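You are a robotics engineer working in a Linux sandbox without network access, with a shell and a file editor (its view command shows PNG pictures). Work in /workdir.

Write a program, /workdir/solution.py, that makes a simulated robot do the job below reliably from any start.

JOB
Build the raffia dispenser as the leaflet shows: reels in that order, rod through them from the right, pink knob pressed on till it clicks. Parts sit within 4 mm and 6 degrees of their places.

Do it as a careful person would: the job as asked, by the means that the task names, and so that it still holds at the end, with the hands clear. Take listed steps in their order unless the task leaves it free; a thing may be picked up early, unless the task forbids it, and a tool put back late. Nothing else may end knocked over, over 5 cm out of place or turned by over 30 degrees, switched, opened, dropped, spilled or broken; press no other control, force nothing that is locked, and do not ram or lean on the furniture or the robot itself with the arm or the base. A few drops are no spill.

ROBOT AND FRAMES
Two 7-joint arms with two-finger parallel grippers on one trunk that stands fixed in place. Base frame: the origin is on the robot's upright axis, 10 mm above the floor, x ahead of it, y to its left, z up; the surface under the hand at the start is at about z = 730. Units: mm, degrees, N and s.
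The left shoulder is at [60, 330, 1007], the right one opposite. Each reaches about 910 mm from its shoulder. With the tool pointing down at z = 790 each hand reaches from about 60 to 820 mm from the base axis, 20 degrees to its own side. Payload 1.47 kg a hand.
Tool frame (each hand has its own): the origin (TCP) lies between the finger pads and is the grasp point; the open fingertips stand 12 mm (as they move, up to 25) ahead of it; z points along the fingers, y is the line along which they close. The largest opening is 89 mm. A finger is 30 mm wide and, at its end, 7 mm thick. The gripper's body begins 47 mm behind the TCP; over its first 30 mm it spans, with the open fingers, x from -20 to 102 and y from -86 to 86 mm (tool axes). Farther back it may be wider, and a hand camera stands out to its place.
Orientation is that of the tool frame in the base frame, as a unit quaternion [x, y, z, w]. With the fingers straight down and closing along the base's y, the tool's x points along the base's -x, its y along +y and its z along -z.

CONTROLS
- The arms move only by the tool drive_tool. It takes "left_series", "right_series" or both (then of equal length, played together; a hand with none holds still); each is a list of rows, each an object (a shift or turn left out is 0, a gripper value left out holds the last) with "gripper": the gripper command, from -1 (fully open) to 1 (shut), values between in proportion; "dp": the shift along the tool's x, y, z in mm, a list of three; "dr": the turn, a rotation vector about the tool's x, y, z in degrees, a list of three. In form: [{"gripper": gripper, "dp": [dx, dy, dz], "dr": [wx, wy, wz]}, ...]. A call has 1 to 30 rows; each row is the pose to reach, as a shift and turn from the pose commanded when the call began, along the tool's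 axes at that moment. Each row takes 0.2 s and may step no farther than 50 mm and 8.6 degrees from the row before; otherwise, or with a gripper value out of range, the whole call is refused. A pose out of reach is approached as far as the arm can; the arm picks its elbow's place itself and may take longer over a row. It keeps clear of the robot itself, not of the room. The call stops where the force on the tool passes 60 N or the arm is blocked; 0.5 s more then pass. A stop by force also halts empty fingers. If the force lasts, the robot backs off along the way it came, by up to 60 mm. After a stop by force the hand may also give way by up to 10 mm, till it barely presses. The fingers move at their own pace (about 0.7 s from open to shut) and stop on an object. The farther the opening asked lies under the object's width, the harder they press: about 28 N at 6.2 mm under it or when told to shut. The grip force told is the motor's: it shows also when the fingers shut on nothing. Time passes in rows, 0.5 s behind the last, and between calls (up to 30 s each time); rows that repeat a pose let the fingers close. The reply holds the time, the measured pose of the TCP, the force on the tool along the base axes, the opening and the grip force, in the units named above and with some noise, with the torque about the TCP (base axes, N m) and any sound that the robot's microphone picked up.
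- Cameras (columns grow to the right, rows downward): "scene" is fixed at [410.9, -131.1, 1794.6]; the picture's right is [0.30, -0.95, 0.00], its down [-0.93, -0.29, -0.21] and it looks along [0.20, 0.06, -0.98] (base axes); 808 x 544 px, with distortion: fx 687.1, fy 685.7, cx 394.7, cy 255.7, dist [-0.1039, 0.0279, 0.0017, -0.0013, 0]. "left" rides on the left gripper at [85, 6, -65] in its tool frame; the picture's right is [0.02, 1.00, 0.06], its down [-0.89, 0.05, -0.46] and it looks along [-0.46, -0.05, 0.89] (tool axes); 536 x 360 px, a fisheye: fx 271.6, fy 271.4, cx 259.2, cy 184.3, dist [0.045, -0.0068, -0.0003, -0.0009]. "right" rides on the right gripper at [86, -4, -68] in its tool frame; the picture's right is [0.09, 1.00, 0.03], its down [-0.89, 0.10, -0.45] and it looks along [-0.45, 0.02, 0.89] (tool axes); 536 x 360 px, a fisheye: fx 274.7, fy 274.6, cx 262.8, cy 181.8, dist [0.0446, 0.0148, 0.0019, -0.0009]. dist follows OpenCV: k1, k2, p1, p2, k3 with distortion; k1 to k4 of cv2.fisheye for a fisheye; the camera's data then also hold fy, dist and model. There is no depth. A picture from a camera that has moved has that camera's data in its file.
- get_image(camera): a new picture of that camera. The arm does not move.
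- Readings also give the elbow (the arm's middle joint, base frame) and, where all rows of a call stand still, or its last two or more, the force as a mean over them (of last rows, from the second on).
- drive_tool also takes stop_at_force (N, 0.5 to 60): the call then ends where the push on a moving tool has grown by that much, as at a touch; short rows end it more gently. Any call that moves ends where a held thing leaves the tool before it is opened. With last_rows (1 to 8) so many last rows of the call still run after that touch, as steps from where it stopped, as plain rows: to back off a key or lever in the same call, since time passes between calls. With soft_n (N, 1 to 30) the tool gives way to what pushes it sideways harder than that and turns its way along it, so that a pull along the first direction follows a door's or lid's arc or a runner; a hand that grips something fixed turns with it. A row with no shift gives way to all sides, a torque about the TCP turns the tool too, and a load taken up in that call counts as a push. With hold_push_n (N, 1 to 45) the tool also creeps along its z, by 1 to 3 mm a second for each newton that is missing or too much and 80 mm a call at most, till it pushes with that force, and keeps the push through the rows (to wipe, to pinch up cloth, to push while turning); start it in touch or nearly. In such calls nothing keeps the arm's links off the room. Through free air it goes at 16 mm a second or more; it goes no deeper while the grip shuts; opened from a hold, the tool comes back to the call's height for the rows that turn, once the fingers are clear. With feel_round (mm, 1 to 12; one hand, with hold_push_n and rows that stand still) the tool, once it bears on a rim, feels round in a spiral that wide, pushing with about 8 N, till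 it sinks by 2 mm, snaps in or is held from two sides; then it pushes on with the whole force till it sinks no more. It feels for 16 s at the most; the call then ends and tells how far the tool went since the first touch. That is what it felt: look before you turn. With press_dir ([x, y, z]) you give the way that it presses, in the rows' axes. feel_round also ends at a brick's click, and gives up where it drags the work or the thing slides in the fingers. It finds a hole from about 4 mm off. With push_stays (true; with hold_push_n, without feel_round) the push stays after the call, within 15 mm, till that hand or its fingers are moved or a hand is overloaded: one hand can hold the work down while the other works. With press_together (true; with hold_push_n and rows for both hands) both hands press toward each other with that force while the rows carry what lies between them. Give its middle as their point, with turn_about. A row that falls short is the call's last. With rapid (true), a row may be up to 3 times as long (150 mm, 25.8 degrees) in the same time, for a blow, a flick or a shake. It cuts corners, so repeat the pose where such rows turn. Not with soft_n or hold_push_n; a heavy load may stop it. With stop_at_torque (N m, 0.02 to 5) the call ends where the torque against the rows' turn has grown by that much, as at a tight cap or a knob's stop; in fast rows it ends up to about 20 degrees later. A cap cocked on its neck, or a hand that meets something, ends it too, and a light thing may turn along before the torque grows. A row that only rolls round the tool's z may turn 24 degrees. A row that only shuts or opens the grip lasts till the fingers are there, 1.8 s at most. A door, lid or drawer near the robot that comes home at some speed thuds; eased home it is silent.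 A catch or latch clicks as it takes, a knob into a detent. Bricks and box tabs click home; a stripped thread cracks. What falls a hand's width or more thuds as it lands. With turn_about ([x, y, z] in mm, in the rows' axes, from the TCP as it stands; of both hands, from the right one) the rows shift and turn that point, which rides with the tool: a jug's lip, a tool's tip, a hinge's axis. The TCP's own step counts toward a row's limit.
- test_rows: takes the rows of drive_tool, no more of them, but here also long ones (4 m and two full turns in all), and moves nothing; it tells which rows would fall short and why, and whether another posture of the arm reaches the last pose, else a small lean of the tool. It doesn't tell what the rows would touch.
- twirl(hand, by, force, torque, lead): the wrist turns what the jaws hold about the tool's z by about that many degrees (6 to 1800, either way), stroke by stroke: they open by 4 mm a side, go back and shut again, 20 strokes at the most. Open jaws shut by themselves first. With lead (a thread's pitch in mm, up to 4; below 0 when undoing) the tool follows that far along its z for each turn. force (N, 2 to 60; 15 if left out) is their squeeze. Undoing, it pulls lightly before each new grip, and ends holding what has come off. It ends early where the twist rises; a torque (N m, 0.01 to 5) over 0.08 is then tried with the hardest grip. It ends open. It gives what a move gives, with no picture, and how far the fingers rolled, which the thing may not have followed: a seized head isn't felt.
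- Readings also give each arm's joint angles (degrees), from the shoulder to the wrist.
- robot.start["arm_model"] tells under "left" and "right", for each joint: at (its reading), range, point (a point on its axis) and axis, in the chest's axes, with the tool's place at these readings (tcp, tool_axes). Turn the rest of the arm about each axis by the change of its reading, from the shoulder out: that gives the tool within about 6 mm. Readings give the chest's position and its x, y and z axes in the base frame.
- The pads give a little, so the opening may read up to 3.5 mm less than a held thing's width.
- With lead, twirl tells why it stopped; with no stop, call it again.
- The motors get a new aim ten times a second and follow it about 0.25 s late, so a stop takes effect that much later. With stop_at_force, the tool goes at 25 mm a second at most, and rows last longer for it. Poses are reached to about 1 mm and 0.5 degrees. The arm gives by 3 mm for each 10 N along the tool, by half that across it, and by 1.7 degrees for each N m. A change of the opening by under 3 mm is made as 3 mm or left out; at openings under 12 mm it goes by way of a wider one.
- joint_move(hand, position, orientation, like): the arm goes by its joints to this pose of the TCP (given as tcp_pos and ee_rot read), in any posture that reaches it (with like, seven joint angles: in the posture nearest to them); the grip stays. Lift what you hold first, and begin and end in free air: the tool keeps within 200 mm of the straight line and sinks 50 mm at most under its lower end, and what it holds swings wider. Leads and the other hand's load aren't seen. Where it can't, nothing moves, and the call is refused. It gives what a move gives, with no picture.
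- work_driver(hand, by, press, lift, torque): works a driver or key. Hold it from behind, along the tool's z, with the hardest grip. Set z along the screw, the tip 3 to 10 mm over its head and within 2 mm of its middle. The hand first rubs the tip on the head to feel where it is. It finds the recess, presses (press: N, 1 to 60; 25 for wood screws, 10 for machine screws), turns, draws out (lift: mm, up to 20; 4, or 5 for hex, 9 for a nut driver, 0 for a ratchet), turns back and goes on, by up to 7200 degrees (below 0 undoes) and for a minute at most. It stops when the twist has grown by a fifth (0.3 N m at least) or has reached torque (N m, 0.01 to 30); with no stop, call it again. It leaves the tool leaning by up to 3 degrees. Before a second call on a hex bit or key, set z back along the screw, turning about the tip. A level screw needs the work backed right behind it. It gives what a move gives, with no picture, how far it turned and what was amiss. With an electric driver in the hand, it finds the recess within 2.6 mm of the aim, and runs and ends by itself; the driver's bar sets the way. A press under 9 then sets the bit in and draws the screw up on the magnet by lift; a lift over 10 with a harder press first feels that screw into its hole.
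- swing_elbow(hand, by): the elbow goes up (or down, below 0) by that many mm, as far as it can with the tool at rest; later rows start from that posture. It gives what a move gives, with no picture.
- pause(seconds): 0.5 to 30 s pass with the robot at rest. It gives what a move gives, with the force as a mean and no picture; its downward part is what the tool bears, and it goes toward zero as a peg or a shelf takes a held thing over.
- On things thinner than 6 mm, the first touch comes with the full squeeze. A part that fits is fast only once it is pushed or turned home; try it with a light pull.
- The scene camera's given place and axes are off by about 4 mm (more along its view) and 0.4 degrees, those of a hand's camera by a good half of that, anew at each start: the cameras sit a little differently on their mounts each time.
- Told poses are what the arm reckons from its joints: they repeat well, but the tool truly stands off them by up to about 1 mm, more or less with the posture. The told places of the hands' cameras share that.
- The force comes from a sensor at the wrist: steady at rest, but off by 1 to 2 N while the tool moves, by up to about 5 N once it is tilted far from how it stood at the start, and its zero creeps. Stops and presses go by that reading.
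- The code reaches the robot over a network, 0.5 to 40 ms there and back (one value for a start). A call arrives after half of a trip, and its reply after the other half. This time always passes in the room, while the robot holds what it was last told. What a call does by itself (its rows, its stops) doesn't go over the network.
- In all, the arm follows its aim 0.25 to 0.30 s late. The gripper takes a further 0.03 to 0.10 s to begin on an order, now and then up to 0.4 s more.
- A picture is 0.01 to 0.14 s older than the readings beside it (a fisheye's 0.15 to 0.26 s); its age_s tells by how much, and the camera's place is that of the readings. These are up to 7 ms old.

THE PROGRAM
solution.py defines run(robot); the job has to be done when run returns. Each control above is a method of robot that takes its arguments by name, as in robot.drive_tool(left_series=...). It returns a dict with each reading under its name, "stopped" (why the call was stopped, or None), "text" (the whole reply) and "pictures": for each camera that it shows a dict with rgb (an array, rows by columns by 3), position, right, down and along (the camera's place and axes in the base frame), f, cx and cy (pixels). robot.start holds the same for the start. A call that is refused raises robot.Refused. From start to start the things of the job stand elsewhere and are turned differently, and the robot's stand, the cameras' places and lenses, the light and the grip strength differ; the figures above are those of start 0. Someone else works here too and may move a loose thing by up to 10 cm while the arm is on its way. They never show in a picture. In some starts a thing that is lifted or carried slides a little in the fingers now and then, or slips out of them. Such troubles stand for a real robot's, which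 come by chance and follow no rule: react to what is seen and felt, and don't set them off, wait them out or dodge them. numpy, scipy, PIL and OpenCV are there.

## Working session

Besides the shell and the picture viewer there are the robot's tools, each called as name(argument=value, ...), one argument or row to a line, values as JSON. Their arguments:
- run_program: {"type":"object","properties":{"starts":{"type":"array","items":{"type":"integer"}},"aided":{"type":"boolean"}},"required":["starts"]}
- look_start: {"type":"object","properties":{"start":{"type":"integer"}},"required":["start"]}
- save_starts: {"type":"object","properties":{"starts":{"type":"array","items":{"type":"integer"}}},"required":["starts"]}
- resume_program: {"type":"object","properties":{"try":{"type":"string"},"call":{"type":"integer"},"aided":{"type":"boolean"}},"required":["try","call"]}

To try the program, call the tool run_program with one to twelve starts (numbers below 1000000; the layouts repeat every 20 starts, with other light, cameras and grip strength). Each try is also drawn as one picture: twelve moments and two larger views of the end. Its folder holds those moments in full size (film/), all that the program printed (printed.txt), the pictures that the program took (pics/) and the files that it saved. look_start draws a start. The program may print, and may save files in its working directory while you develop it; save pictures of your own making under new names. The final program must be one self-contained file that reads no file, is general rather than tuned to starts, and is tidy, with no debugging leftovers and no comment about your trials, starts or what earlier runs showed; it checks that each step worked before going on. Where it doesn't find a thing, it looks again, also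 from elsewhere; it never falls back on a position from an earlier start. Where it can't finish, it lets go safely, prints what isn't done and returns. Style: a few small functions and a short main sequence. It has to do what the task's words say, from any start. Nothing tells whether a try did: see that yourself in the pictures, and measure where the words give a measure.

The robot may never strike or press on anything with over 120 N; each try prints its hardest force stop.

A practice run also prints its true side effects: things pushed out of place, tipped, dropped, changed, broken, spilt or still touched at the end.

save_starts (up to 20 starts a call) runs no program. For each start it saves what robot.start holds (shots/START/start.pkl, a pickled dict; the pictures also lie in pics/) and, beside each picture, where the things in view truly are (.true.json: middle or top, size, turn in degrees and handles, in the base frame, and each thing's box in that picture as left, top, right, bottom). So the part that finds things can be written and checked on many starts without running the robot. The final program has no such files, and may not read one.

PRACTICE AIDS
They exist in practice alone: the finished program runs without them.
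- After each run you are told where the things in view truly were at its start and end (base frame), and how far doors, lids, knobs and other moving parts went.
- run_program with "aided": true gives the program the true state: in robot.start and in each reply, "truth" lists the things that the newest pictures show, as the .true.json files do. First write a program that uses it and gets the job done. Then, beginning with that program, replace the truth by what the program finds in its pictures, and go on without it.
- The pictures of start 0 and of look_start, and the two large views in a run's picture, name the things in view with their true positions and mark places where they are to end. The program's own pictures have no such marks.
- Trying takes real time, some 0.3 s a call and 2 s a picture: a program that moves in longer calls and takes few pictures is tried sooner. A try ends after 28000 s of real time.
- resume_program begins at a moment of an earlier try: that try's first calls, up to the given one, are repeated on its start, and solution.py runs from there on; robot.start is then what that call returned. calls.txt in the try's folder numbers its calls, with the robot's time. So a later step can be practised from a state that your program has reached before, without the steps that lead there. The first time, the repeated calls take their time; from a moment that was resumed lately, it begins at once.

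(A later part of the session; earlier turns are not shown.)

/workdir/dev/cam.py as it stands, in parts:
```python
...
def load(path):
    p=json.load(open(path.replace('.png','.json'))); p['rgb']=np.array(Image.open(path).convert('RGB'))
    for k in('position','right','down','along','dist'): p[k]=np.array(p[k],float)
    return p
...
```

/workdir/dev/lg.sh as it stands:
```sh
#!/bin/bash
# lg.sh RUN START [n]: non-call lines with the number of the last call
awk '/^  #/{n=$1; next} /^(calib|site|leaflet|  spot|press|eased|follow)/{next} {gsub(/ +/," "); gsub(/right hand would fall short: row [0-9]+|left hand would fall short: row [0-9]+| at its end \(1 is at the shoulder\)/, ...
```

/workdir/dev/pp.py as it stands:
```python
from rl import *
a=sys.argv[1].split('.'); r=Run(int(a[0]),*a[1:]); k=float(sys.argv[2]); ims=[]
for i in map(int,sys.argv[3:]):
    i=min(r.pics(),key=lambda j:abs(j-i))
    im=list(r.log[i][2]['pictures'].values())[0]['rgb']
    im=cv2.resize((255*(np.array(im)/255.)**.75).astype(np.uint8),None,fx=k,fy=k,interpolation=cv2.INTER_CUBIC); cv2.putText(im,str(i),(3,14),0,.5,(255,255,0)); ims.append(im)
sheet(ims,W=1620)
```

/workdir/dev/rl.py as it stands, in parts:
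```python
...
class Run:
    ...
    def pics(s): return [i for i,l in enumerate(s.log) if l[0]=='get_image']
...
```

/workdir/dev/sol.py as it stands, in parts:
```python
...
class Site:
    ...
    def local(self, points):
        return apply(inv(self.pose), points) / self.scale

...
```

```bash
cd /workdir/dev && grep -E '^  #(9[3-9]|10[01]|18[0-9]) ' ../runs/016_start62/out.txt | cut -c1-135; ./lg.sh 16 62 | grep -v 'held upright 0' | sed -n 42,56p; python pp.py 16.62 1 180 190 106; python - <<'E'
from rl import *
r=Run(16,62); site=pickle.load(open(r.dir+'/0.pkl','rb'))[6]
for i in 180,185,190,196:
    i=min(r.pics(),key=lambda j:abs(j-i)); print(i,[(site.local(t['centre']),t['tilt'],t['yaw']) for t in r.log[i][2]['truth'] if 'upright' in t['name'] or 'base' in t['name']])
E
```

```text
  #94 drive t177.9 r [489.3,-355.1,901.5] F[-0.2,0.1,0.4] o60.5 g0.0 j[-58,4,46,125,21,62,-33] 
  #95 drive t181.3 r [486.7,-351.4,901.3] F[-0.6,0.2,0.2] o60.5 g0.0 j[-75,22,57,119,24,71,-126] 
  #96 drive t182.8 r [486.6,-350.2,818.2] F[-0.7,0.7,0.3] o60.5 g0.1 j[-68,33,50,122,18,60,-128] 
  #97 drive t185.2 r [487.1,-350.8,773.3] F[-0.9,0.2,0.5] o60.5 g0.0 j[-65,39,46,122,15,54,-129] 
  #98 drive t186.4 r [487.2,-351.3,774.6] F[0.0,-0.5,1.6] o0.0 g23.2 j[-65,39,47,122,15,54,-129] 
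  #100 drive t190.1 r [486.5,-350.4,924.9] F[-0.3,0.5,0.3] o0.0 g22.6 j[-76,18,58,118,26,74,-126] 
  #101 joint t192.2 r [395.2,-236.4,993.4] F[0.0,0.3,0.2] o0.0 g23.0 j[-86,57,124,132,-44,89,-130] 
  #180 pic right
  #181 drive t400.2 r [505.6,-437.1,792.5] F[-0.2,-0.1,0.2] o46.4 g27.4 j[-51,27,28,117,16,56,49] 
  #182 drive t401.4 r [506.1,-436.3,836.8] F[-0.3,0.1,0.3] o46.4 g27.5 j[-51,22,29,116,18,62,50] 
  #183 drive t404.5 r [512.5,-234.8,835.9] F[0.2,0.1,0.1] o46.4 g28.1 j[11,35,28,108,-61,93,152] 
  #185 pic right
  #186 drive t407.1 r [512.6,-234.0,825.6] F[0.0,0.0,-0.2] o46.4 g27.8 j[12,36,27,108,-61,92,152] 
  #187 drive t410.0 r [511.7,-235.1,800.3] F[-0.3,-0.7,1.0] o46.4 g28.1 j[13,39,26,107,-62,91,155] stopped in row 12 (right hand): the 
  #188 drive t411.1 r [511.8,-235.0,800.3] F[0.6,-0.7,0.6] o46.4 g28.4 j[13,39,26,107,-62,91,154] stopped in row 3 (right hand): the fo
#235 insert upright [-4. -0. -0.] 13.6
#241 insert upright [0. 3.8 0. ] 13.9
#247 insert upright [-0. -3.8 -0. ] 12.8
#253 insert upright [0. 5.2 0. ] 13.8
#259 insert upright [-0. -5.2 -0. ] 12.7
#262 RETRY upright the upright does not go home
#273 check upright [0.33 1.99 0.02] [ 0.44 0. -0.42] 0.1
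#276 check upright [-0.86 0.94 -0.45] [ 1.04 0. -0.59] 0.47
#293 truth [ -42. -281. 22.] tilt 0 err [-99.5 46.9 -34.9]
#293 examined upright [-107.88 -244.65 32. ] [-138.16 -214.39 -13.54] [-0.83 -0.02 0.56 0.01 1. 0.05] 0.45 3
#293  test  (row 4: joint 1, 7; short by 5.0 mm and 49.0 degrees; another posture of the arm 
#302 truth [ -42. -281. 22.] tilt 0 err [-92.9 88. -40.3]
#302 examined upright [-107.57 -193.6 32. ] [-126.5 -185.88 -19.2 ] [ 1. -0.01 -0. -0.01 -1. 0.05] 0.51 2
#302  test  (row 3: joint 1, 7; short by 1.0 mm and 52.0 degrees; another posture of the arm 
#311 truth [ -42. -281. 22.] tilt 0 err [-72.4 -52.7 -33.6]
180 [(array([ 45.24, 199.43,  26.38]), 0, -173.0), (array([ -30.71, -268.21,   -9.87]), 90, -173.0), (array([-0.23, -0.66,  3.59]), 0, -83.0)]
185 [(array([ 45.24, 199.43,  26.38]), 0, -173.0), (array([  0.12, -86.21,  76.09]), 0, -173.0), (array([-0.23, -0.66,  3.59]), 0, -83.0)]
190 [(array([ 45.24, 199.43,  26.38]), 0, -173.0), (array([ -0.91, -86.09,  38.81]), 1, -173.0), (array([-0.23, -0.66,  3.59]), 0, -83.0)]
196 [(array([ 45.24, 199.43,  26.38]), 0, -173.0), (array([  0.24, -85.18,  38.81]), 0, -173.0), (array([-0.23, -0.66,  3.59]), 0, -83.0)]
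```

View /workdir/dev/a.png

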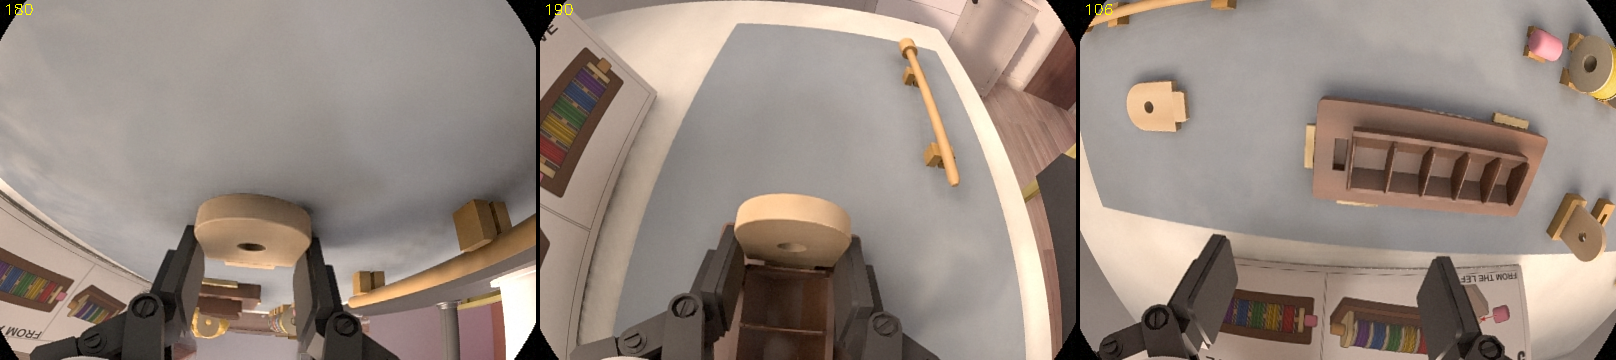

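```bash
cd /workdir; wc -l dev/sol.py; sed -n 1,420p dev/sol.py
```

```text
1088 dev/sol.py
"""Builds the raffia dispenser: uprights, reels in the leaflet's order, rod, knob."""
from collections import namedtuple
from contextlib import suppress
from copy import copy
from functools import cache, partial
from itertools import chain, permutations, product

import cv2
import numpy as np
from numpy.linalg import inv, norm
from scipy.spatial import KDTree
from scipy.spatial.transform import Rotation

X, Y, Z = np.eye(3)
BENCH = 762
SLOT_Y, BAY_PITCH, AXIS_HEIGHT, PLATE_THICKNESS = 86.1, 30.6, 31.5, 15.4


class Failure(Exception):
    pass


Fit = namedtuple("Fit", "pose scale support")


def shift(x=0.0, y=0.0, z=0.0):
    pose = np.eye(4)
    pose[:3, 3] = x, y, z
    return pose


def turn(degrees):
    pose = np.eye(4)
    pose[:3, :3] = Rotation.from_rotvec(degrees, degrees=True).as_matrix()
    return pose


def angles(pose):
    return Rotation.from_matrix(pose[:3, :3]).as_rotvec(degrees=True)


def at(pose):
    return pose[:3, 3]


def apply(pose, points):
    return np.asarray(points) @ pose[:3, :3].T + at(pose)


def raised(pose, height):
    return shift(z=max(height - at(pose)[2], 0)) @ pose


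def alike(poses, other):
    return norm((poses - other) * (1, 1, 1, 0.02), axis=(-2, -1)) < 0.35


def unit(vectors):
    return vectors / (norm(vectors, axis=-1, keepdims=True) + 1e-12)


def grid(reach, step, *axes):
    steps = np.arange(-reach, reach + step / 2, step)
    return np.stack(np.meshgrid(*[steps] * len(axes)), -1).reshape(-1, len(axes)) @ np.array(axes)


def cloud(box, count=5):
    return np.array(list(product(*np.linspace(*box, count).T)))


def block(x, y, half_x, half_y, top):
    return np.array([(x - half_x, y - half_y, -999), (x + half_x, y + half_y, top)])


# ---- outlines

def line(start, end, count):
    start, way = np.array(start, float), np.subtract(end, start)
    return np.c_[start + np.outer(np.arange(count) + 0.5, way) / count, np.tile(unit(way), (count, 1))]


def circle(y, radius, count):
    angle = (np.arange(count) + 0.5) * 2 * np.pi / count
    cos, sin = np.cos(angle), np.sin(angle)
    return np.c_[radius * cos, np.full(count, y), radius * sin, -sin, np.zeros(count), cos]


def rim(eye, y, radius, count, face=0):
    edges = circle(y, radius, count)
    if face * (eye[1] - y) > 0.1 * norm(eye):
        return edges
    return edges[edges[:, [0, 2]] @ eye[[0, 2]] > radius ** 2]


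def flanks(eye, start, end, radius, count):
    spread = np.arccos(min(radius / np.hypot(eye[0], eye[2]), 1))
    sides = np.arctan2(eye[2], eye[0]) + np.array([-spread, spread])
    return [line((x, start, z), (x, end, z), count) for x, z in radius * np.c_[np.cos(sides), np.sin(sides)]]


def hidden(eye, points, box):
    cuts = (np.array(box) - eye) / (points - eye + 1e-9)[..., None, :]
    return cuts.min(-2).max(-1).clip(0) < cuts.max(-2).min(-1).clip(max=1)


def finger_outline(eye):
    edges = []
    for side, tip, back, outer in (-1, 11.45, -14.9, 51.8), (1, 10.35, -13.3, 52.5):
        pad = side * 44.4
        edges += [line((-12, pad, tip), (10, pad, tip), 12), line((back, pad, -16), (back, pad, 8), 12),
                  line((15, side * 47.6, 11.15), (15, side * 50.6, 11.15), 4),
                  line((15, side * outer, -3), (15, side * outer, 9), 8)]
    return edges


def plate_outline(eye):
    edges = []
    for side in -1, 1:
        z = -PLATE_THICKNESS * (side * eye[0] > 45)
        edges += [line((side * 45, side * y, z), (side * 45, side * (y + 4 * count), z), count)
                  for y, count in ((-102, 5), (-35, 34))]
        z = -PLATE_THICKNESS * (side * eye[1] > 107.5)
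        edges += [line((x * 23, side * 107.5, z), (x * 39, side * 107.5, z), 8) for x in (-1, 1)]
    return edges


def base_outline(fitted, eye):
    edges = plate_outline(eye)
    for side in -1, 1:
        if side * eye[0] > 42:
            edges += [line((side * x, -76, z), (side * x, 76, z), 12) for x, z in ((25.9, 0), (26.1, 14.2), (22.1, 14.3))]
        if side * eye[1] > 70:
            middle = side * SLOT_Y
            edges += [line((-13, y, 0), (13, y, 0), 10) for y in (middle - 5.3, middle + 5.3)]
            edges += [line((x, middle - 4, 0), (x, middle + 4, 0), 4) for x in (-14.3, 14.3)]
    edges = np.vstack(edges)
    for part in fitted:
        place = np.array([0, part.y, AXIS_HEIGHT])
        edges = edges[~hidden(eye - place, edges[:, :3] - place, part.box)]
        if part.name == "upright":
            edges = np.vstack([edges, np.vstack(upright_outline(eye - place)) + [*place, 0, 0, 0]])
    return [edges]


def upright_outline(eye):
    edges, crown = [], np.array([0, 0, 7.4, 0, 0, 0])
    for side in -1, 1:
        y, facing = side * 5, side * eye[1] - 5 > 0.1 * norm(eye)
        arch = rim(eye - crown[:3], y, 23.7, 40, side)
        edges.append(arch[arch[:, 2] > 0] + crown)
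        edges += [line((x, y, -30), (x, y, 6), 10) for x in (-23.7, 23.7) if facing or eye[0] / x > 1]
        if facing:
            edges += [circle(y, 5.65, 14), line((-23, y, -AXIS_HEIGHT), (23, y, -AXIS_HEIGHT), 8)]
        if side * eye[0] > 24:
            edges.append(line((side * 23.7, -4, -AXIS_HEIGHT), (side * 23.7, 4, -AXIS_HEIGHT), 4))
    return edges + [flank + crown for flank in flanks(eye - crown[:3], -4, 4, 23.7, 4) if flank[0, 2] > 0]


def reel_outline(eye):
    return [rim(eye, side * 13.05, 26.85, 48, side) for side in (-1, 1)] + flanks(eye, -10, 10, 25.3, 8)


def rod_outline(eye):
    collar = rim(eye, -87.4, 10.7, 24, 1)
    return (flanks(eye, -82, 104, 5.1, 50) + flanks(eye, -108, -89, 10.8, 6)
            + [collar[~hidden(eye, collar[:, :3], [(-6, -87, -6), (6, 110, 6)])],
               rim(eye, -110.3, 9.8, 16, -1), rim(eye, 110.3, 2.5, 8, 1)])


def knob_outline(eye):
    cap = circle(-11.2, 9.6, 28)
    edges = flanks(eye, -8, 11, 10.9, 8) + [rim(eye, 12, 10.9, 28, 1)]
    edges.append(cap[(cap[:, [0, 2]] @ eye[[0, 2]] > 0) == (eye[1] > -11)])
    if eye[1] - 12 > 0.3 * norm(eye):
        edges.append(circle(10.7, 5.2, 12))
    return edges


# ---- seeing

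def camera_pose(picture):
    pose = shift(*picture["position"])
    pose[:3, :3] = Rotation.from_matrix(np.array([picture[k] for k in ("right", "down", "along")]).T).as_matrix()
    return pose


def fingertip(opening):
    return np.sqrt(55 ** 2 - (opening / 2 - 9) ** 2) - 30.3


def finger_boxes(opening, play=0):
    pad, tip = opening / 2, fingertip(opening)
    boxes = np.array([[(-15, pad, tip - 45), (15, pad + 9 + play, tip)], [(-18, pad - 4, -80), (18, pad + 45, tip - 40)]])
    return [*boxes, *boxes * (1, -1, 1)]


class View:
    def __init__(self, picture, camera, tool, opening):
        self.camera, self.tool = camera, tool
        self.obstacles = [(tool, box) for box in finger_boxes(opening)]
        self.focal = np.array([picture["f"], picture["fy"]])
        self.centre = np.array([picture["cx"], picture["cy"]])
        self.distortion = np.array(picture["dist"], float)
        self.rgb = np.asarray(picture["rgb"], np.float32)

    def silhouette(self, patch):
        """The same view with nothing in it but the patch."""
        twin = copy(self)
        twin.rgb = np.zeros_like(self.rgb)
        twin.rgb[patch[:, 1], patch[:, 0]] = 30
        twin.rgb = cv2.GaussianBlur(twin.rgb, (0, 0), 1)
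        return twin

    def pixels(self, points):
        local = apply(inv(self.camera), points)
        angle = np.arctan2(norm(local[..., :2], axis=-1), local[..., 2])
        bent = angle * np.polyval(np.r_[self.distortion[::-1], 1], angle ** 2)
        return unit(local[..., :2]) * bent[..., None] * self.focal + self.centre

    def ground(self, pixels, height):
        bent = ((np.reshape(pixels, (-1, 1, 2)) - self.centre) / self.focal)
        flat = cv2.fisheye.undistortPoints(bent, np.eye(3), self.distortion)[:, 0]
        rays = np.c_[flat, np.ones(len(flat))] @ self.camera[:3, :3].T
        return at(self.camera) + rays * (height - at(self.camera)[2]) / np.minimum(rays[:, 2:], -1e-3)

    def shows(self, points):
        pixels = self.pixels(points)
        clear = ((pixels > 5) & (pixels < np.array(self.rgb.shape[1::-1]) - 6)).all(-1)
        clear &= norm((pixels - self.centre) / self.focal, axis=-1) < 1.03
        for pose, box in self.obstacles:
            clear &= ~hidden(apply(inv(pose), at(self.camera)), apply(inv(pose), points), box)
        return clear


def sample(image, pixels, method=cv2.INTER_LINEAR):
    return cv2.remap(image, pixels.astype(np.float32), None, method, borderMode=cv2.BORDER_REPLICATE)


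def trace(view, outline, pose, scale):
    edges = np.vstack(outline(apply(inv(pose), at(view.camera)) / scale))
    if outline is not finger_outline:
        edges = edges[view.shows(apply(pose, edges[:, :3] * scale))]
    points = edges[:, :3] * scale
    along = unit(view.pixels(apply(pose, points + 0.1 * edges[:, 3:])) - view.pixels(apply(pose, points)))
    return points, along @ [[0, 1], [-1, 0]]


def search(views, outline, poses, shifts, scale):
    """The poses, each with the shift that lays its outline best on the pictures' edges; the best come first."""
    scores, counts = np.zeros((len(poses), len(shifts))), np.full(len(poses), 10)
    for view in views:
        slopes = np.gradient(cv2.GaussianBlur(np.log(view.rgb + 30), (0, 0), 1.3), axis=(1, 0))
        for i, pose in enumerate(poses):
            points, across = trace(view, outline, pose, scale)
            if len(points) >= 12:
                pixels = view.pixels(apply(pose, points) + shifts[:, None])
                slope = sum(sample(slopes[axis], pixels) * across[:, axis, None] for axis in (0, 1))
                scores[i] += np.tanh(norm(slope, axis=-1) / 0.08).sum(1)
                counts[i] += len(points)
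    return [shift(*shifts[scores[i].argmax()]) @ poses[i] for i in np.argsort(-scores.max(1) / counts)]


def nearest_edges(view, pixels, across, span):
    steps = np.arange(-span - 1, span + 1.1, 0.5)
    lines = pixels[:, None] + across[:, None] * steps[:, None]
    along = (across @ [[0, 1], [-1, 0]])[:, None]
    strip = np.array([sample(view.rgb, lines + k * along, cv2.INTER_CUBIC) for k in range(-2, 3)])
    slope = norm((strip[:, :, 3:] - strip[:, :, :-3]).mean(0), axis=2) / 1.5
    slant = norm((strip[3:, :, 1:] + strip[3:, :, :-1] - strip[:2, :, 1:] - strip[:2, :, :-1]).mean(0), axis=2) / 6
    peaks = slope[:, 1:-1] >= np.max([slope[:, :-2], slope[:, 2:], 2.5 * slant[:, 2:-2].clip(1)], 0)
    places = steps[1:-4] + 0.75
    best = (peaks * slope[:, 1:-1] * np.exp(-1.5 * (places / span) ** 2)).argmax(1)
    before, peak, after = (slope[np.arange(len(best)), best + k] for k in range(3))
    offset = places[best] + 0.25 * (before - after) / (before - 2 * peak + after - 1e-6)
    return np.where(peaks.any(1), offset, np.nan)


def edge_rates(view, pose, points, across):
    """How fast each edge point crosses the picture as the part shifts, turns, grows or the camera swivels."""
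    tool = inv(pose) @ view.tool
    motions = [X, Y, Z] + [np.cross(np.radians(axis), points) for axis in (X, Y, Z)] + [points / 100]
    motions += [np.cross(points - at(tool), np.radians(axis)) for axis in tool[:3, :3].T]
    pixels = view.pixels(apply(pose, points))
    return np.transpose([((view.pixels(apply(pose, points + motion / 10)) - pixels) * across).sum(1) * 10
                         for motion in motions])


def refine(views, outline, pose, scale, freedom, spans=(4, 3, 2, 2)):
    """freedom: expected error along and about the part's axes (mm, degrees), in size (per cent), in camera aim."""
    freedom = np.r_[freedom, np.zeros(10 - len(freedom))]
    total, support = np.zeros(10), 0.0
    for span in spans:
        rates, offsets = [], []
        for view in views:
            points, across = trace(view, outline, pose, scale)
            if len(points) >= 12:
                rates.append(edge_rates(view, pose, points, across))
                offsets.append(nearest_edges(view, view.pixels(apply(pose, points)), across, span))
        if not rates:
            return Fit(pose, scale, 0.0)
        offsets = np.concatenate(offsets)
        found = np.isfinite(offsets)
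        rates, offsets, step = np.vstack(rates)[found] * freedom, offsets[found], np.zeros(10)
        for width in np.geomspace(span, span / 5, 8):
            weighted = rates.T / (1 + ((offsets - rates @ step) / width) ** 2)
            step = np.linalg.solve(weighted @ rates + np.eye(10), weighted @ offsets - total)
        support = (abs(offsets - rates @ step) < 0.9).sum() / len(found)
        total, step = total + step, step * freedom
        pose, scale = pose @ shift(*step[:3]) @ turn(step[3:6]), scale * (1 + step[6] / 100)
        for view in views:
            view.camera = view.tool @ turn(step[7:]) @ inv(view.tool) @ view.camera
    return Fit(pose, scale, support)


def match(view, outline, poses, shifts, scale, freedom):
    fits = [refine([view], outline, pose, scale, freedom) for pose in search([view], outline, poses, shifts, scale)[:3]]
    return max(fits, key=lambda fit: fit.support)


def tints(view, reference):
    """Each pixel's colour against a reference colour, as a complex number: hue is its angle, strength its size."""
    red, green, blue = np.moveaxis(np.log((cv2.GaussianBlur(view.rgb, (0, 0), 1) + 5) / (reference + 5)), 2, 0)
    return red - (green + blue) / 2 + 0.866j * (green - blue)


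def patches(view, reference, colour, least=25):
    tint, (low, high, weakest, darkest) = tints(view, reference), COLOURS[colour]
    mask = ((np.angle(tint, deg=True) - low) % 360 < high - low) & (abs(tint) > weakest)
    mask &= (view.rgb[..., 1] >= darkest * reference[1]) & (view.rgb.max(2) > 18)
    count, labels, stats, _ = cv2.connectedComponentsWithStats(mask.astype(np.uint8))
    return [np.argwhere(labels == i)[:, ::-1] for i in range(1, count) if stats[i, cv2.CC_STAT_AREA] >= least]


INKS = {"red": (-0.7, -1.45, -1.5), "yellow": (-0.55, -0.75, -1.55), "green": (-1.4, -1.0, -1.4),
        "blue": (-1.5, -1.3, -0.9), "purple": (-1.15, -1.45, -0.95)}
COLOURS = {"red": (-10, 16, 0.7, 0), "yellow": (43, 65, 0.7, 0), "green": (80, 140, 0.3, 0),
           "blue": (190, 240, 0.3, 0), "purple": (-90, -48, 0.3, 0), "pink": (-40, -3, 0.25, 0),
           "wood": (22, 51, 0.22, 0.66), "brown": (5, 42, 0.25, 0)}


def board_colour(view):
    """The bluest of what lies under the hand: the board, which serves as the reference for all colours."""
    table = grid(150, 10, X, 2 * Y) + (at(view.tool)[0] + 50, at(view.tool)[1], BENCH)
    colours = sample(view.rgb, view.pixels(table[view.shows(table)])[None])[0]
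    blueness = (colours[:, 2] + 5) / (colours[:, 0] + 5)
    return np.median(colours[blueness >= np.percentile(blueness, 75)], 0)


def footprint(view, patch, height):
    """The patch as a rectangle at that height: its pose, with y along it, its length and its width."""
    (x, y), sides, angle = cv2.minAreaRect(view.ground(patch, height)[:, :2].astype(np.float32))
    yaw = (angle + (0 if sides[0] > sides[1] else 90)) % 180 - 90
    return shift(x, y, height) @ turn(yaw * Z), max(sides), min(sides)


def spot_base(view, height=BENCH, scales=(0.88, 0.95, 1.02), fitted=()):
    """The base, as the brown patch that has its silhouette, or None."""
    fits, freedom = [], (9, 9, 0, 0, 0, 3, 5 * (len(scales) > 1))
    for patch in patches(view, board_colour(view), "brown", 800):
        pose, length, width = footprint(view, patch, height)
        if 170 < length < 310 and 70 < width < 160:
            poses, shape = [pose @ turn(yaw * Z) for yaw in range(-12, 13, 3)], view.silhouette(patch)
            fits += [match(shape, plate_outline, poses, grid(30, 2.5, X, Y), scale, freedom) for scale in scales]
    for fit in sorted(fits, key=lambda fit: -fit.support):
        if fit.support > 0.5 and len(trace(view, plate_outline, fit.pose, fit.scale)[0]) > 70:
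            poses = [fit.pose @ turn(yaw * Z) for yaw in range(-2, 3)]
            sizes = fit.scale * np.linspace(0.94, 1.06, 7) if len(scales) > 1 else scales
            return max((match(view, partial(base_outline, fitted), poses, grid(8, 1, X, Y), size, freedom)
                        for size in sizes), key=lambda fit: fit.support)
    return None


# ---- moving

DOWN = turn(180 * Y)
POSTURES = {"left": [45, -40, -35, 130, -25, 90, -135], "right": [-60, 40, 90, 115, -50, 70, -135]}
WRIST_MIDDLES = {"left": 170, "right": -150}


def facing(yaw, lean=0.0, side=0.0):
    return turn(side * X) @ turn(-lean * Y) @ turn(yaw * Z) @ DOWN


class Hand:
    def __init__(self, robot, side):
        self.robot, self.side, self.outward = robot, side, 1 if side == "left" else -1
        self.calibrated, self.snapped, self.load, self.let_go_at, self.missed = False, False, None, None, []
        self.note(robot.start)
        self.aim = self.pose
        self.mount = self.told_mount = inv(self.pose) @ camera_pose(robot.start["pictures"][side])
        self.shoulder = np.add(robot.start["chest position"], robot.start["arm_model"][side]["point"][0])
        self.first_view = self.view(robot.start["pictures"][side])

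    def note(self, reply):
        self.pose = shift(*reply[self.side + "_tcp_pos"])
        self.pose[:3, :3] = Rotation.from_quat(reply[self.side + "_ee_rot"]).as_matrix()
        self.opening = reply[self.side + "_opening"]
        self.holding = self.opening > 3 and reply[self.side + "_gripper_force"] > 5
        self.force = np.array(reply[self.side + "_force"])
        self.snapped |= any(sound in reply["text"].partition("heard")[2] for sound in ("snap", "click"))
        return reply

    def view(self, picture):
        """The first picture of the open fingers also tells how the camera truly sits on the hand."""
        tool = camera_pose(picture) @ inv(self.told_mount)
        tool[:3, 3] = at(self.pose)
        view = View(picture, tool @ self.mount, tool, self.opening)
        if not self.calibrated and self.opening > 88:
            fit = match(view, finger_outline, [tool], grid(10, 1, X, Y, Z), 1, (3, 3, 3))
            print("calibrated", self.side, fit.support)
            if fit.support > 0.6:
                self.calibrated, self.mount = True, inv(fit.pose) @ view.camera
                view.camera = tool @ self.mount
        return view

    def look(self):
        self.note(self.robot.pause(seconds=1))
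        return self.view(self.robot.get_image(camera=self.side)["pictures"][self.side])

    def look_from(self, goal, opening=89):
```

```bash
cd /workdir; sed -n 420,760p dev/sol.py
```

```text
    def look_from(self, goal, opening=89):
        self.move(goal, opening=opening)
        return self.look()

    def easy_yaw(self, point):
        way = point - self.shoulder
        return np.degrees(np.arctan2(way[1], way[0])) + WRIST_MIDDLES[self.side]

    def twist(self, pose):
        yaw = np.degrees(np.arctan2(-pose[1, 0] - pose[0, 1], pose[1, 1] - pose[0, 0]))
        return (yaw - self.easy_yaw(at(pose)) + 180) % 360 - 180

    def strain(self, pose):
        """How awkward the pose is: leaning, overstretching the arm and twisting the wrist all count."""
        way = apply(inv(pose), self.shoulder - 60 * Z) + 247 * Z
        stretch = np.hypot(norm(way[:2]) - 76, way[2])
        return 7.5 * (1 + pose[2, 2]) + (max(stretch - 625, 0) + max(abs(self.twist(pose)) - 155, 0)) / 5

    def path(self, start, goal, step, turn_step=8):
        """Poses from start to goal that turn the way round that the wrist can follow."""
        yaws = [self.easy_yaw(at(pose)) + self.twist(pose) for pose in (start, goal)]
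        ends = [np.r_[at(pose), angles(pose @ inv(facing(yaw))), yaw] for pose, yaw in zip((start, goal), yaws)]
        way = ends[1] - ends[0]
        count = int(max(min(norm(way[:3]) / step, 29), (norm(way[3:6]) + abs(way[6])) / turn_step)) + 1
        return [shift(*p[:3]) @ turn(p[3:6]) @ facing(p[6]) for p in np.linspace(*ends, count + 1)[1:]]

    def rows(self, poses):
        return [{"dp": at(way).tolist(), "dr": angles(way).tolist()} for way in inv(self.aim) @ poses]

    def reaches(self, *goals):
        poses = [pose for start, goal in zip((self.aim, *goals), goals) for pose in self.path(start, goal, 999, 70)]
        try:
            return "every row is in reach" in self.robot.test_rows(**{self.side + "_series": self.rows(poses)})["text"]
        except self.robot.Refused:
            return False

    def drive(self, goal, step=40, opening=None, **options):
        rows = self.rows(self.path(self.aim, goal, step))
        if opening is not None:
            rows[0]["gripper"] = max(1 - 2 * opening / 89, -1)
        reply = self.note(self.robot.drive_tool(**{self.side + "_series": rows}, **options))
        self.aim = self.pose if "commanded pose" in reply["text"] else goal
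        if self.load and (self.opening < 3 or "left the tool" in reply["text"]):
            self.load, self.let_go_at = None, at(self.pose)
            raise Failure("the part slipped out of the fingers")
        return reply

    def move(self, goal, step=40, opening=None):
        stopped = any(self.drive(pose, step, opening)["stopped"] for pose in self.path(self.aim, goal, 999, 170))
        miss = inv(goal) @ self.pose
        if stopped or norm(at(miss)) > 4 or norm(angles(miss)) > 2:
            self.aim = self.pose
            raise Failure("the %s hand did not get where it should" % self.side)
        self.aim = goal @ shift(*at(miss) / 3) @ turn(angles(miss) / 3)

    def grip(self, opening):
        self.drive(self.aim, opening=opening)

    def unfold(self, goal):
        self.note(self.robot.joint_move(hand=self.side, position=at(goal).tolist(), like=POSTURES[self.side],
                                        orientation=Rotation.from_matrix(goal[:3, :3]).as_quat().tolist()))
        self.aim = goal

    def rise(self, height, step=40):
        if at(self.aim)[2] < height - 1:
            self.move(raised(self.aim, height), step)

    def feel(self, goal, force, step=3):
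        """Goes toward the goal and a little past it, till something keeps resisting; gives the distance left."""
        way = unit(at(goal) - at(self.aim))
        while True:
            before = (at(goal) - at(self.pose)) @ way
            stopped = self.drive(shift(*2 * way) @ goal, step, stop_at_force=force)["stopped"]
            short = (at(goal) - at(self.pose)) @ way
            if not stopped or short < 1.5 or before - short < 1 or self.snapped:
                return short


# ---- the kit

Part = namedtuple("Part", "name colour y outline sure box rest station aside")
UPRIGHT = Part("upright", "wood", SLOT_Y, upright_outline, 0.66, ((-24, -5, -45), (24, 5, 31)), 32,
               (10, 100, 0), (0, -45, 60))
REEL = Part("reel", None, 0, reel_outline, 0.5, ((-27, -13, -27), (27, 13, 27)), 14.3, (-30, 170, 0), (0, -25, 65))
ROD = Part("rod", "wood", -4, rod_outline, 0.62, ((-11, -110, -11), (11, 110, 11)), 4.7, (-70, -230, -20), (0, 95, 100))
KNOB = Part("knob", "pink", 104.6, knob_outline, 0.52, ((-11, -12, -11), (11, 12, 11)), -0.4, (-125, 110, 60), (0, 35, 70))
FIXTURES = [block(0, 0, 999, 999, -24.4), block(-40, 0, 155, 420, -PLATE_THICKNESS), block(0, 0, 48, 112, 0),
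            block(0, 0, 24, 78, 21.6), block(-125, 72, 14, 10, -6),
            *[block(45, y, 30, 15, 0.5) for y in (200, 275)], *[block(-125, y, 12, 8, 2) for y in (-190, -310)],
            *[block(-125, y, 27, 17, -1) for y in range(130, 371, 60)],
            *[block(x + 99, 0, 99, 999, top) for x, top in ((130, 60), (180, 140), (230, 250))]]
RACKED = [*[block(45, y, 24, 5, 63) for y in (200, 275)], *[block(-125, y, 25, 13, 41) for y in range(130, 371, 60)],
          block(-125, -263, 11, 110, 16), block(-125, 72, 11, 12, 11)]


def padded(box, margin=1.5):
    return np.add(box, [[-margin], [margin]])


class Site:
    """The base's pose, the kit's size, the parts still in their racks and those fitted so far."""

    def __init__(self, pose, scale):
        self.pose, self.scale, self.racked, self.fitted = pose, scale, list(RACKED), []

    def place(self, x, y, z):
        return self.pose @ shift(*np.multiply((x, y, z), self.scale))

    def seat(self, part):
        return self.place(0, part.y, AXIS_HEIGHT) @ turn(180 * Z * (part is KNOB))

    def clear_spot(self, part, tilt=0):
        y, lowest = (180, part.box[0][1]) if tilt else (280, part.box[0][2])
        return self.place(-40, y if part is KNOB else -y, 1.5 - PLATE_THICKNESS - lowest) @ turn(tilt * X)

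    def height(self, z):
        return at(self.pose)[2] + z * self.scale

    def local(self, points):
        return apply(inv(self.pose), points) / self.scale

    def built(self):
        return [np.add(part.box, (0, part.y, AXIS_HEIGHT)) * (0.92, 1, 1) for part in self.fitted]

    def depths(self, points):
        """For each point, obstacle and axis: how far inside the obstacle the point lies."""
        low, high = np.swapaxes(FIXTURES + self.racked + self.built(), 0, 1)
        points = self.local(points)[:, None]
        return np.minimum(points - low, high - points) * self.scale

    def board_colour(self, view):
        points = apply(self.place(-40, 0, -PLATE_THICKNESS), grid(130, 5, X, 2.9 * Y))
        return np.median(sample(view.rgb, view.pixels(points[view.shows(points)])[None])[0], 0)

    def follow(self, view, height=0.0):
        """Takes up any shift of the base; tells whether the base was seen."""
        outline, freedom = partial(base_outline, self.fitted), (1, 1, height, 0, 0, 0.3)
        fit = refine([view], outline, self.pose, self.scale, freedom)
        if fit.support <= 0.55:
            poses = [self.pose @ turn(yaw * Z) for yaw in range(-6, 7)]
            fit = match(view, outline, poses, grid(30, 1, X, Y), self.scale, freedom)
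        print("follow", at(inv(self.pose) @ fit.pose), angles(inv(self.pose) @ fit.pose)[2].round(2), round(fit.support, 2))
        if fit.support > 0.55:
            self.pose = fit.pose
        return fit.support > 0.55


def find_base(hand):
    spots = (shift(x, y, 1040) @ facing(0, 10) for x, y in ((500, -200), (380, -330), (380, -80), (560, -120)))
    for view in chain([hand.first_view], map(hand.look_from, spots)):
        fit = spot_base(view)
        if fit:
            return fit.pose
    raise Failure("the base is nowhere to be seen")


def survey(hand, rough):
    """Measures the base from several sides, which also gives the kit's size and the camera's aim."""
    hand.unfold(rough @ shift(0, 0, 230) @ facing(0, 15))
    views = [hand.look(), hand.look_from(rough @ shift(10, 0, 110) @ facing(0))]
    fits = [spot_base(view) for view in views]
    if None in fits:
        raise Failure("the base is not where it seemed to be")
    system = np.vstack([np.c_[np.eye(3), (at(view.camera) - at(fit.pose)) / fit.scale] for view, fit in zip(views, fits)])
    *middle, scale = np.linalg.lstsq(system, np.concatenate([at(view.camera) for view in views]), rcond=None)[0]
    pose = shift(*middle) @ turn(angles(fits[-1].pose))
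    views += [hand.look_from(pose @ shift(30, y, 92) @ facing(0)) for y in (-82, 82)]
    fit = refine(views, partial(base_outline, ()), pose, scale, (5, 5, 5, 0, 0, 2, 3, 0.3, 0.3, 0.3))
    print("site", at(fit.pose), angles(fit.pose), fit.scale, fit.support)
    if fit.support < 0.65:
        raise Failure("the views of the base do not agree")
    hand.mount = inv(views[0].tool) @ views[0].camera
    return Site(fit.pose, fit.scale)


def paper_colour(view, pixel):
    around = sample(view.rgb, (pixel + grid(36, 2, (1, 0), (0, 1)))[None])[0]
    return np.median(around[around.sum(1) >= np.percentile(around.sum(1), 70)], 0)


def colour_rows(view, site):
    """For each green patch behind the board, the best way to read it as one of five reels in a row, with its misfit."""
    smooth = cv2.GaussianBlur(view.rgb, (0, 0), 1)
    for green in (patch.mean(0) for patch in patches(view, site.board_colour(view), "green", 12)):
        if site.local(view.ground(green, site.height(0)))[0, 0] > 125:
            pitches = grid(12, 0.5, (1, 0), (0, 0.5)) + (18, 0)
            spots = green - pitches[:, None] * np.arange(-4, 5)[:, None]
            inks = np.log((sample(smooth, spots) + 5) / (paper_colour(view, green) + 5))
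            for order in permutations(INKS):
                first = 4 - order.index("green")
                errors = (inks[:, first:first + 5] - [INKS[name] for name in order]).reshape(-1, 15)
                yield norm(errors - 0.7 * errors.mean(1, keepdims=True), axis=1).min(), order


def read_leaflet(hand, site):
    """The reels' colours from left to right."""
    readings = []
    for y, doubt in (-40, 0.22), (50, 0.28), (-130, 0.5):
        readings += colour_rows(hand.look_from(site.place(0, y, 190) @ facing(0, 30)), site)
        print("leaflet", [(round(float(m), 2), "".join(c[0] for c in o)) for m, o in sorted(readings)[:5]])
        if readings and min(readings)[0] < doubt:
            return min(readings)[1]
    raise Failure("the order of the reels could not be read from the leaflet")


def sightings(view, site, part, others):
    """The places near the hand where the part's colour shows outside the other things, the largest first."""
    places, length, height = [], np.ptp(part.box, axis=0).max(), site.height(part.rest)
    for patch in sorted(patches(view, site.board_colour(view), part.colour), key=len, reverse=True):
        points = site.local(view.ground(patch, height))
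        loose = (abs(points[:, :2] + (35, 0)) < (180, 450)).all(1) & (norm(points - site.local(at(view.tool)), axis=1) < 340)
        loose &= loose.mean() > 0.4
        for box in others:
            loose &= ~hidden(site.local(at(view.camera)), points, padded(box, 4))
        if loose.sum() > 25:
            pose, extent, _ = footprint(view, patch[loose], height)
            offsets = (0, 0.5, -0.5) if extent > 1.5 * length else (0,) if extent > 0.45 * length else ()
            places += [apply(pose, offset * (extent - length) * Y) for offset in offsets]
    return places


def find_in_rack(hand, site, part):
    """The part's pose if it stands in its rack, square to the base, else None."""
    x, y, yaw = part.station
    hand.unfold(site.place(x, y, 190) @ facing(yaw))
    view, freedom = hand.look(), (3, 3, 0.5, 0, 0, 3)
    fits = [match(view, part.outline, [shift(*place) @ turn(angles(site.pose))], grid(24, 1.5, X, Y), site.scale, freedom)
            for place in sightings(view, site, part, site.built())]
    for fit in sorted(fits, key=lambda fit: -fit.support * view.shows(apply(fit.pose, cloud(part.box))).mean())[:2]:
        print("  spot", part.name, site.local(at(fit.pose)), round(fit.support, 2))
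        if fit.support > 0.3:
            grips = straight_grips(site, part)
            poses = [fit.pose @ shift(*part.aside) @ turn(-lean * Y) @ grip for grip in grips for lean in (0, 6, 12)]
            close = hand.look_from(min(poses, key=hand.strain), span(part, grips[0]) + 24)
            fit = match(close, part.outline, [fit.pose], grid(12, 1, X, Y), site.scale, freedom)
            print("close", part.name, site.local(at(fit.pose)), angles(inv(site.pose) @ fit.pose), round(fit.support, 2))
            if fit.support > part.sure:
                return fit.pose
    return None


def views_of(hand, site, place, height, yaws):
    """Pictures of the place from those of the given sides that the arm can reach."""
    axis, views = unit(np.cross(place - hand.shoulder, Z)), []
    for yaw in yaws:
        poses = [shift(*place[:2], site.height(0)) @ turn(lean * axis) @ facing(hand.easy_yaw(place) + yaw)
                 @ shift(30, 0, -height / np.cos(np.radians(lean))) for lean in range(0, 41, 5)]
        pose = min(poses, key=partial(effort, hand, site, 89))
        if hand.reaches(pose):
            views.append(hand.look_from(pose))
            views[-1].obstacles += [(site.pose, box * site.scale) for box in site.built()]
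    return views


def attitudes(part):
    """Turns that cover the ways in which the part may have come to lie."""
    tilts, step = {"upright": ([(0, 0), (0, 90), (30, 0), (60, 0), *product((75, 90, 105), (-15, 0, 15)),
                                (120, 0), (90, -35), (90, 35), (90, -60), (90, 60)], 15),
                   "reel": ([(tilt, 0) for tilt in range(0, 91, 15)], 15),
                   "knob": ([(tilt, 0) for tilt in range(0, 91, 30)], 20),
                   "rod": ([(-2, 0), (8, 0)], 2)}[part.name]
    return [turn(yaw * Z) @ turn(roll * Y) @ turn(tilt * X) for tilt, roll in tilts for yaw in range(0, 360, step)]


def examine(views, site, part, rough):
    """Fits the part, lying in any way, to several views."""
    guesses = []
    for height in -6, 10, 26, 42:
        poses = [shift(*rough[:2], site.height(height)) @ attitude for attitude in attitudes(part)]
        guesses += search(views, part.outline, poses, grid(30, 3, X, Y), site.scale)[:15]
    guesses = search(views, part.outline, guesses, grid(4, 1, X, Y, 2 * Z), site.scale)[:12]
    freedom = (5, 5, 5, 8, 8 * (part.name == "upright"), 8)
    fits = [refine(views, part.outline, pose, site.scale, freedom, (8, 6, 4, 3, 2, 2)) for pose in guesses]
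    return max(fits, key=lambda fit: fit.support)


def find_astray(hand, site, part):
    """Searches the bench for the part, starting where it left the fingers."""
    stations = [at(site.place(-40, y, 0)) for y in (120, 300, -100, -300)]
    others, examined = site.built(), []
    if hand.let_go_at is not None:
        stations.insert(0, hand.let_go_at)
        others += site.racked * (part.colour == "wood")
    for yaw, station in product((60, -90), stations):
        for view in views_of(hand, site, station, 190, [yaw * -hand.outward]):
            for place in sightings(view, site, part, others)[:3]:
                if all(norm(place - other) > 15 for other in examined):
                    examined.append(place)
                    views = views_of(hand, site, place, 140, np.multiply((-110, 0, 110), hand.outward))
                    fit = examine(views + [view] * (len(views) < 2), site, part, place)
                    print("examined", part.name, site.local(place), site.local(at(fit.pose)), (inv(site.pose) @ fit.pose)[:3, 1:3].T.ravel(), round(fit.support, 2), len(views))
                    if fit.support > part.sure:
                        return fit.pose
    raise Failure("the %s %s is nowhere to be seen" % (part.colour, part.name))


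def find(hand, site, part):
    hand.move(raised(hand.aim, site.height(160)), opening=89)
    pose = find_in_rack(hand, site, part) if hand.let_go_at is None else None
    return find_astray(hand, site, part) if pose is None else pose


# ---- gripping

def span(part, grip):
    return np.ptp(part.box, axis=0) @ abs(grip[:3, 1])


def straight_grips(site, part):
    """Poses of the tool in the part's frame that take it from above as it stands in its rack or seat."""
    if part.name == "upright":
        return [shift(z=15 * site.scale) @ facing(0, lean) @ shift(z=-15) for lean in range(-48, 49, 4)]
    if part.name == "reel":
        return [shift(y=-1.5) @ facing(-90, 0, tilt) @ shift(z=-11) for tilt in range(0, 22, 3)]
    if part is ROD:
        return [shift(y=-87.4 * site.scale - 17) @ facing(-90) @ shift(z=-14.5)]
    return [shift(y=12 * site.scale - 20) @ facing(90) @ shift(z=-20.5)]


def slanted_grips(site, part):
    """Grips by the rim that stay clear of one face, so that the part can be taken while it lies on that face."""
    grips, lines = [], [(-17, 0), (-7, 90), (-7, -90)] if part.name == "upright" else [(-3, 0)]
    for (z, roll), side, yaw in product(lines, (0, 30, -30, 45, -45, 60, -60, 75, -75, 90, -90), (-90, 90)):
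        y = np.sign(side) * (part.box[1][1] * site.scale - 1 - 15 * np.cos(np.radians(side)))
        tip = shift(0, y, z) @ turn(roll * Y) @ facing(yaw, 0, side)
        grips.append(tip @ shift(z=-fingertip(span(part, tip) * site.scale)))
    return grips


def errands(site, part):
    """Where the part may be taken, and in which grips: to its seat, or to a clear spot for a better grip."""
    straight, slanted = straight_grips(site, part), slanted_grips(site, part)
    yield site.seat(part), straight
    if part is not ROD:
        yield site.seat(part) if part.name == "upright" else site.clear_spot(part), straight + slanted
        yield site.clear_spot(part, 90), slanted
        yield site.clear_spot(part, -90), slanted


def symmetries(part):
    rolls = [0] if part.name == "upright" else sorted(range(-174, 181, 6), key=abs)
```

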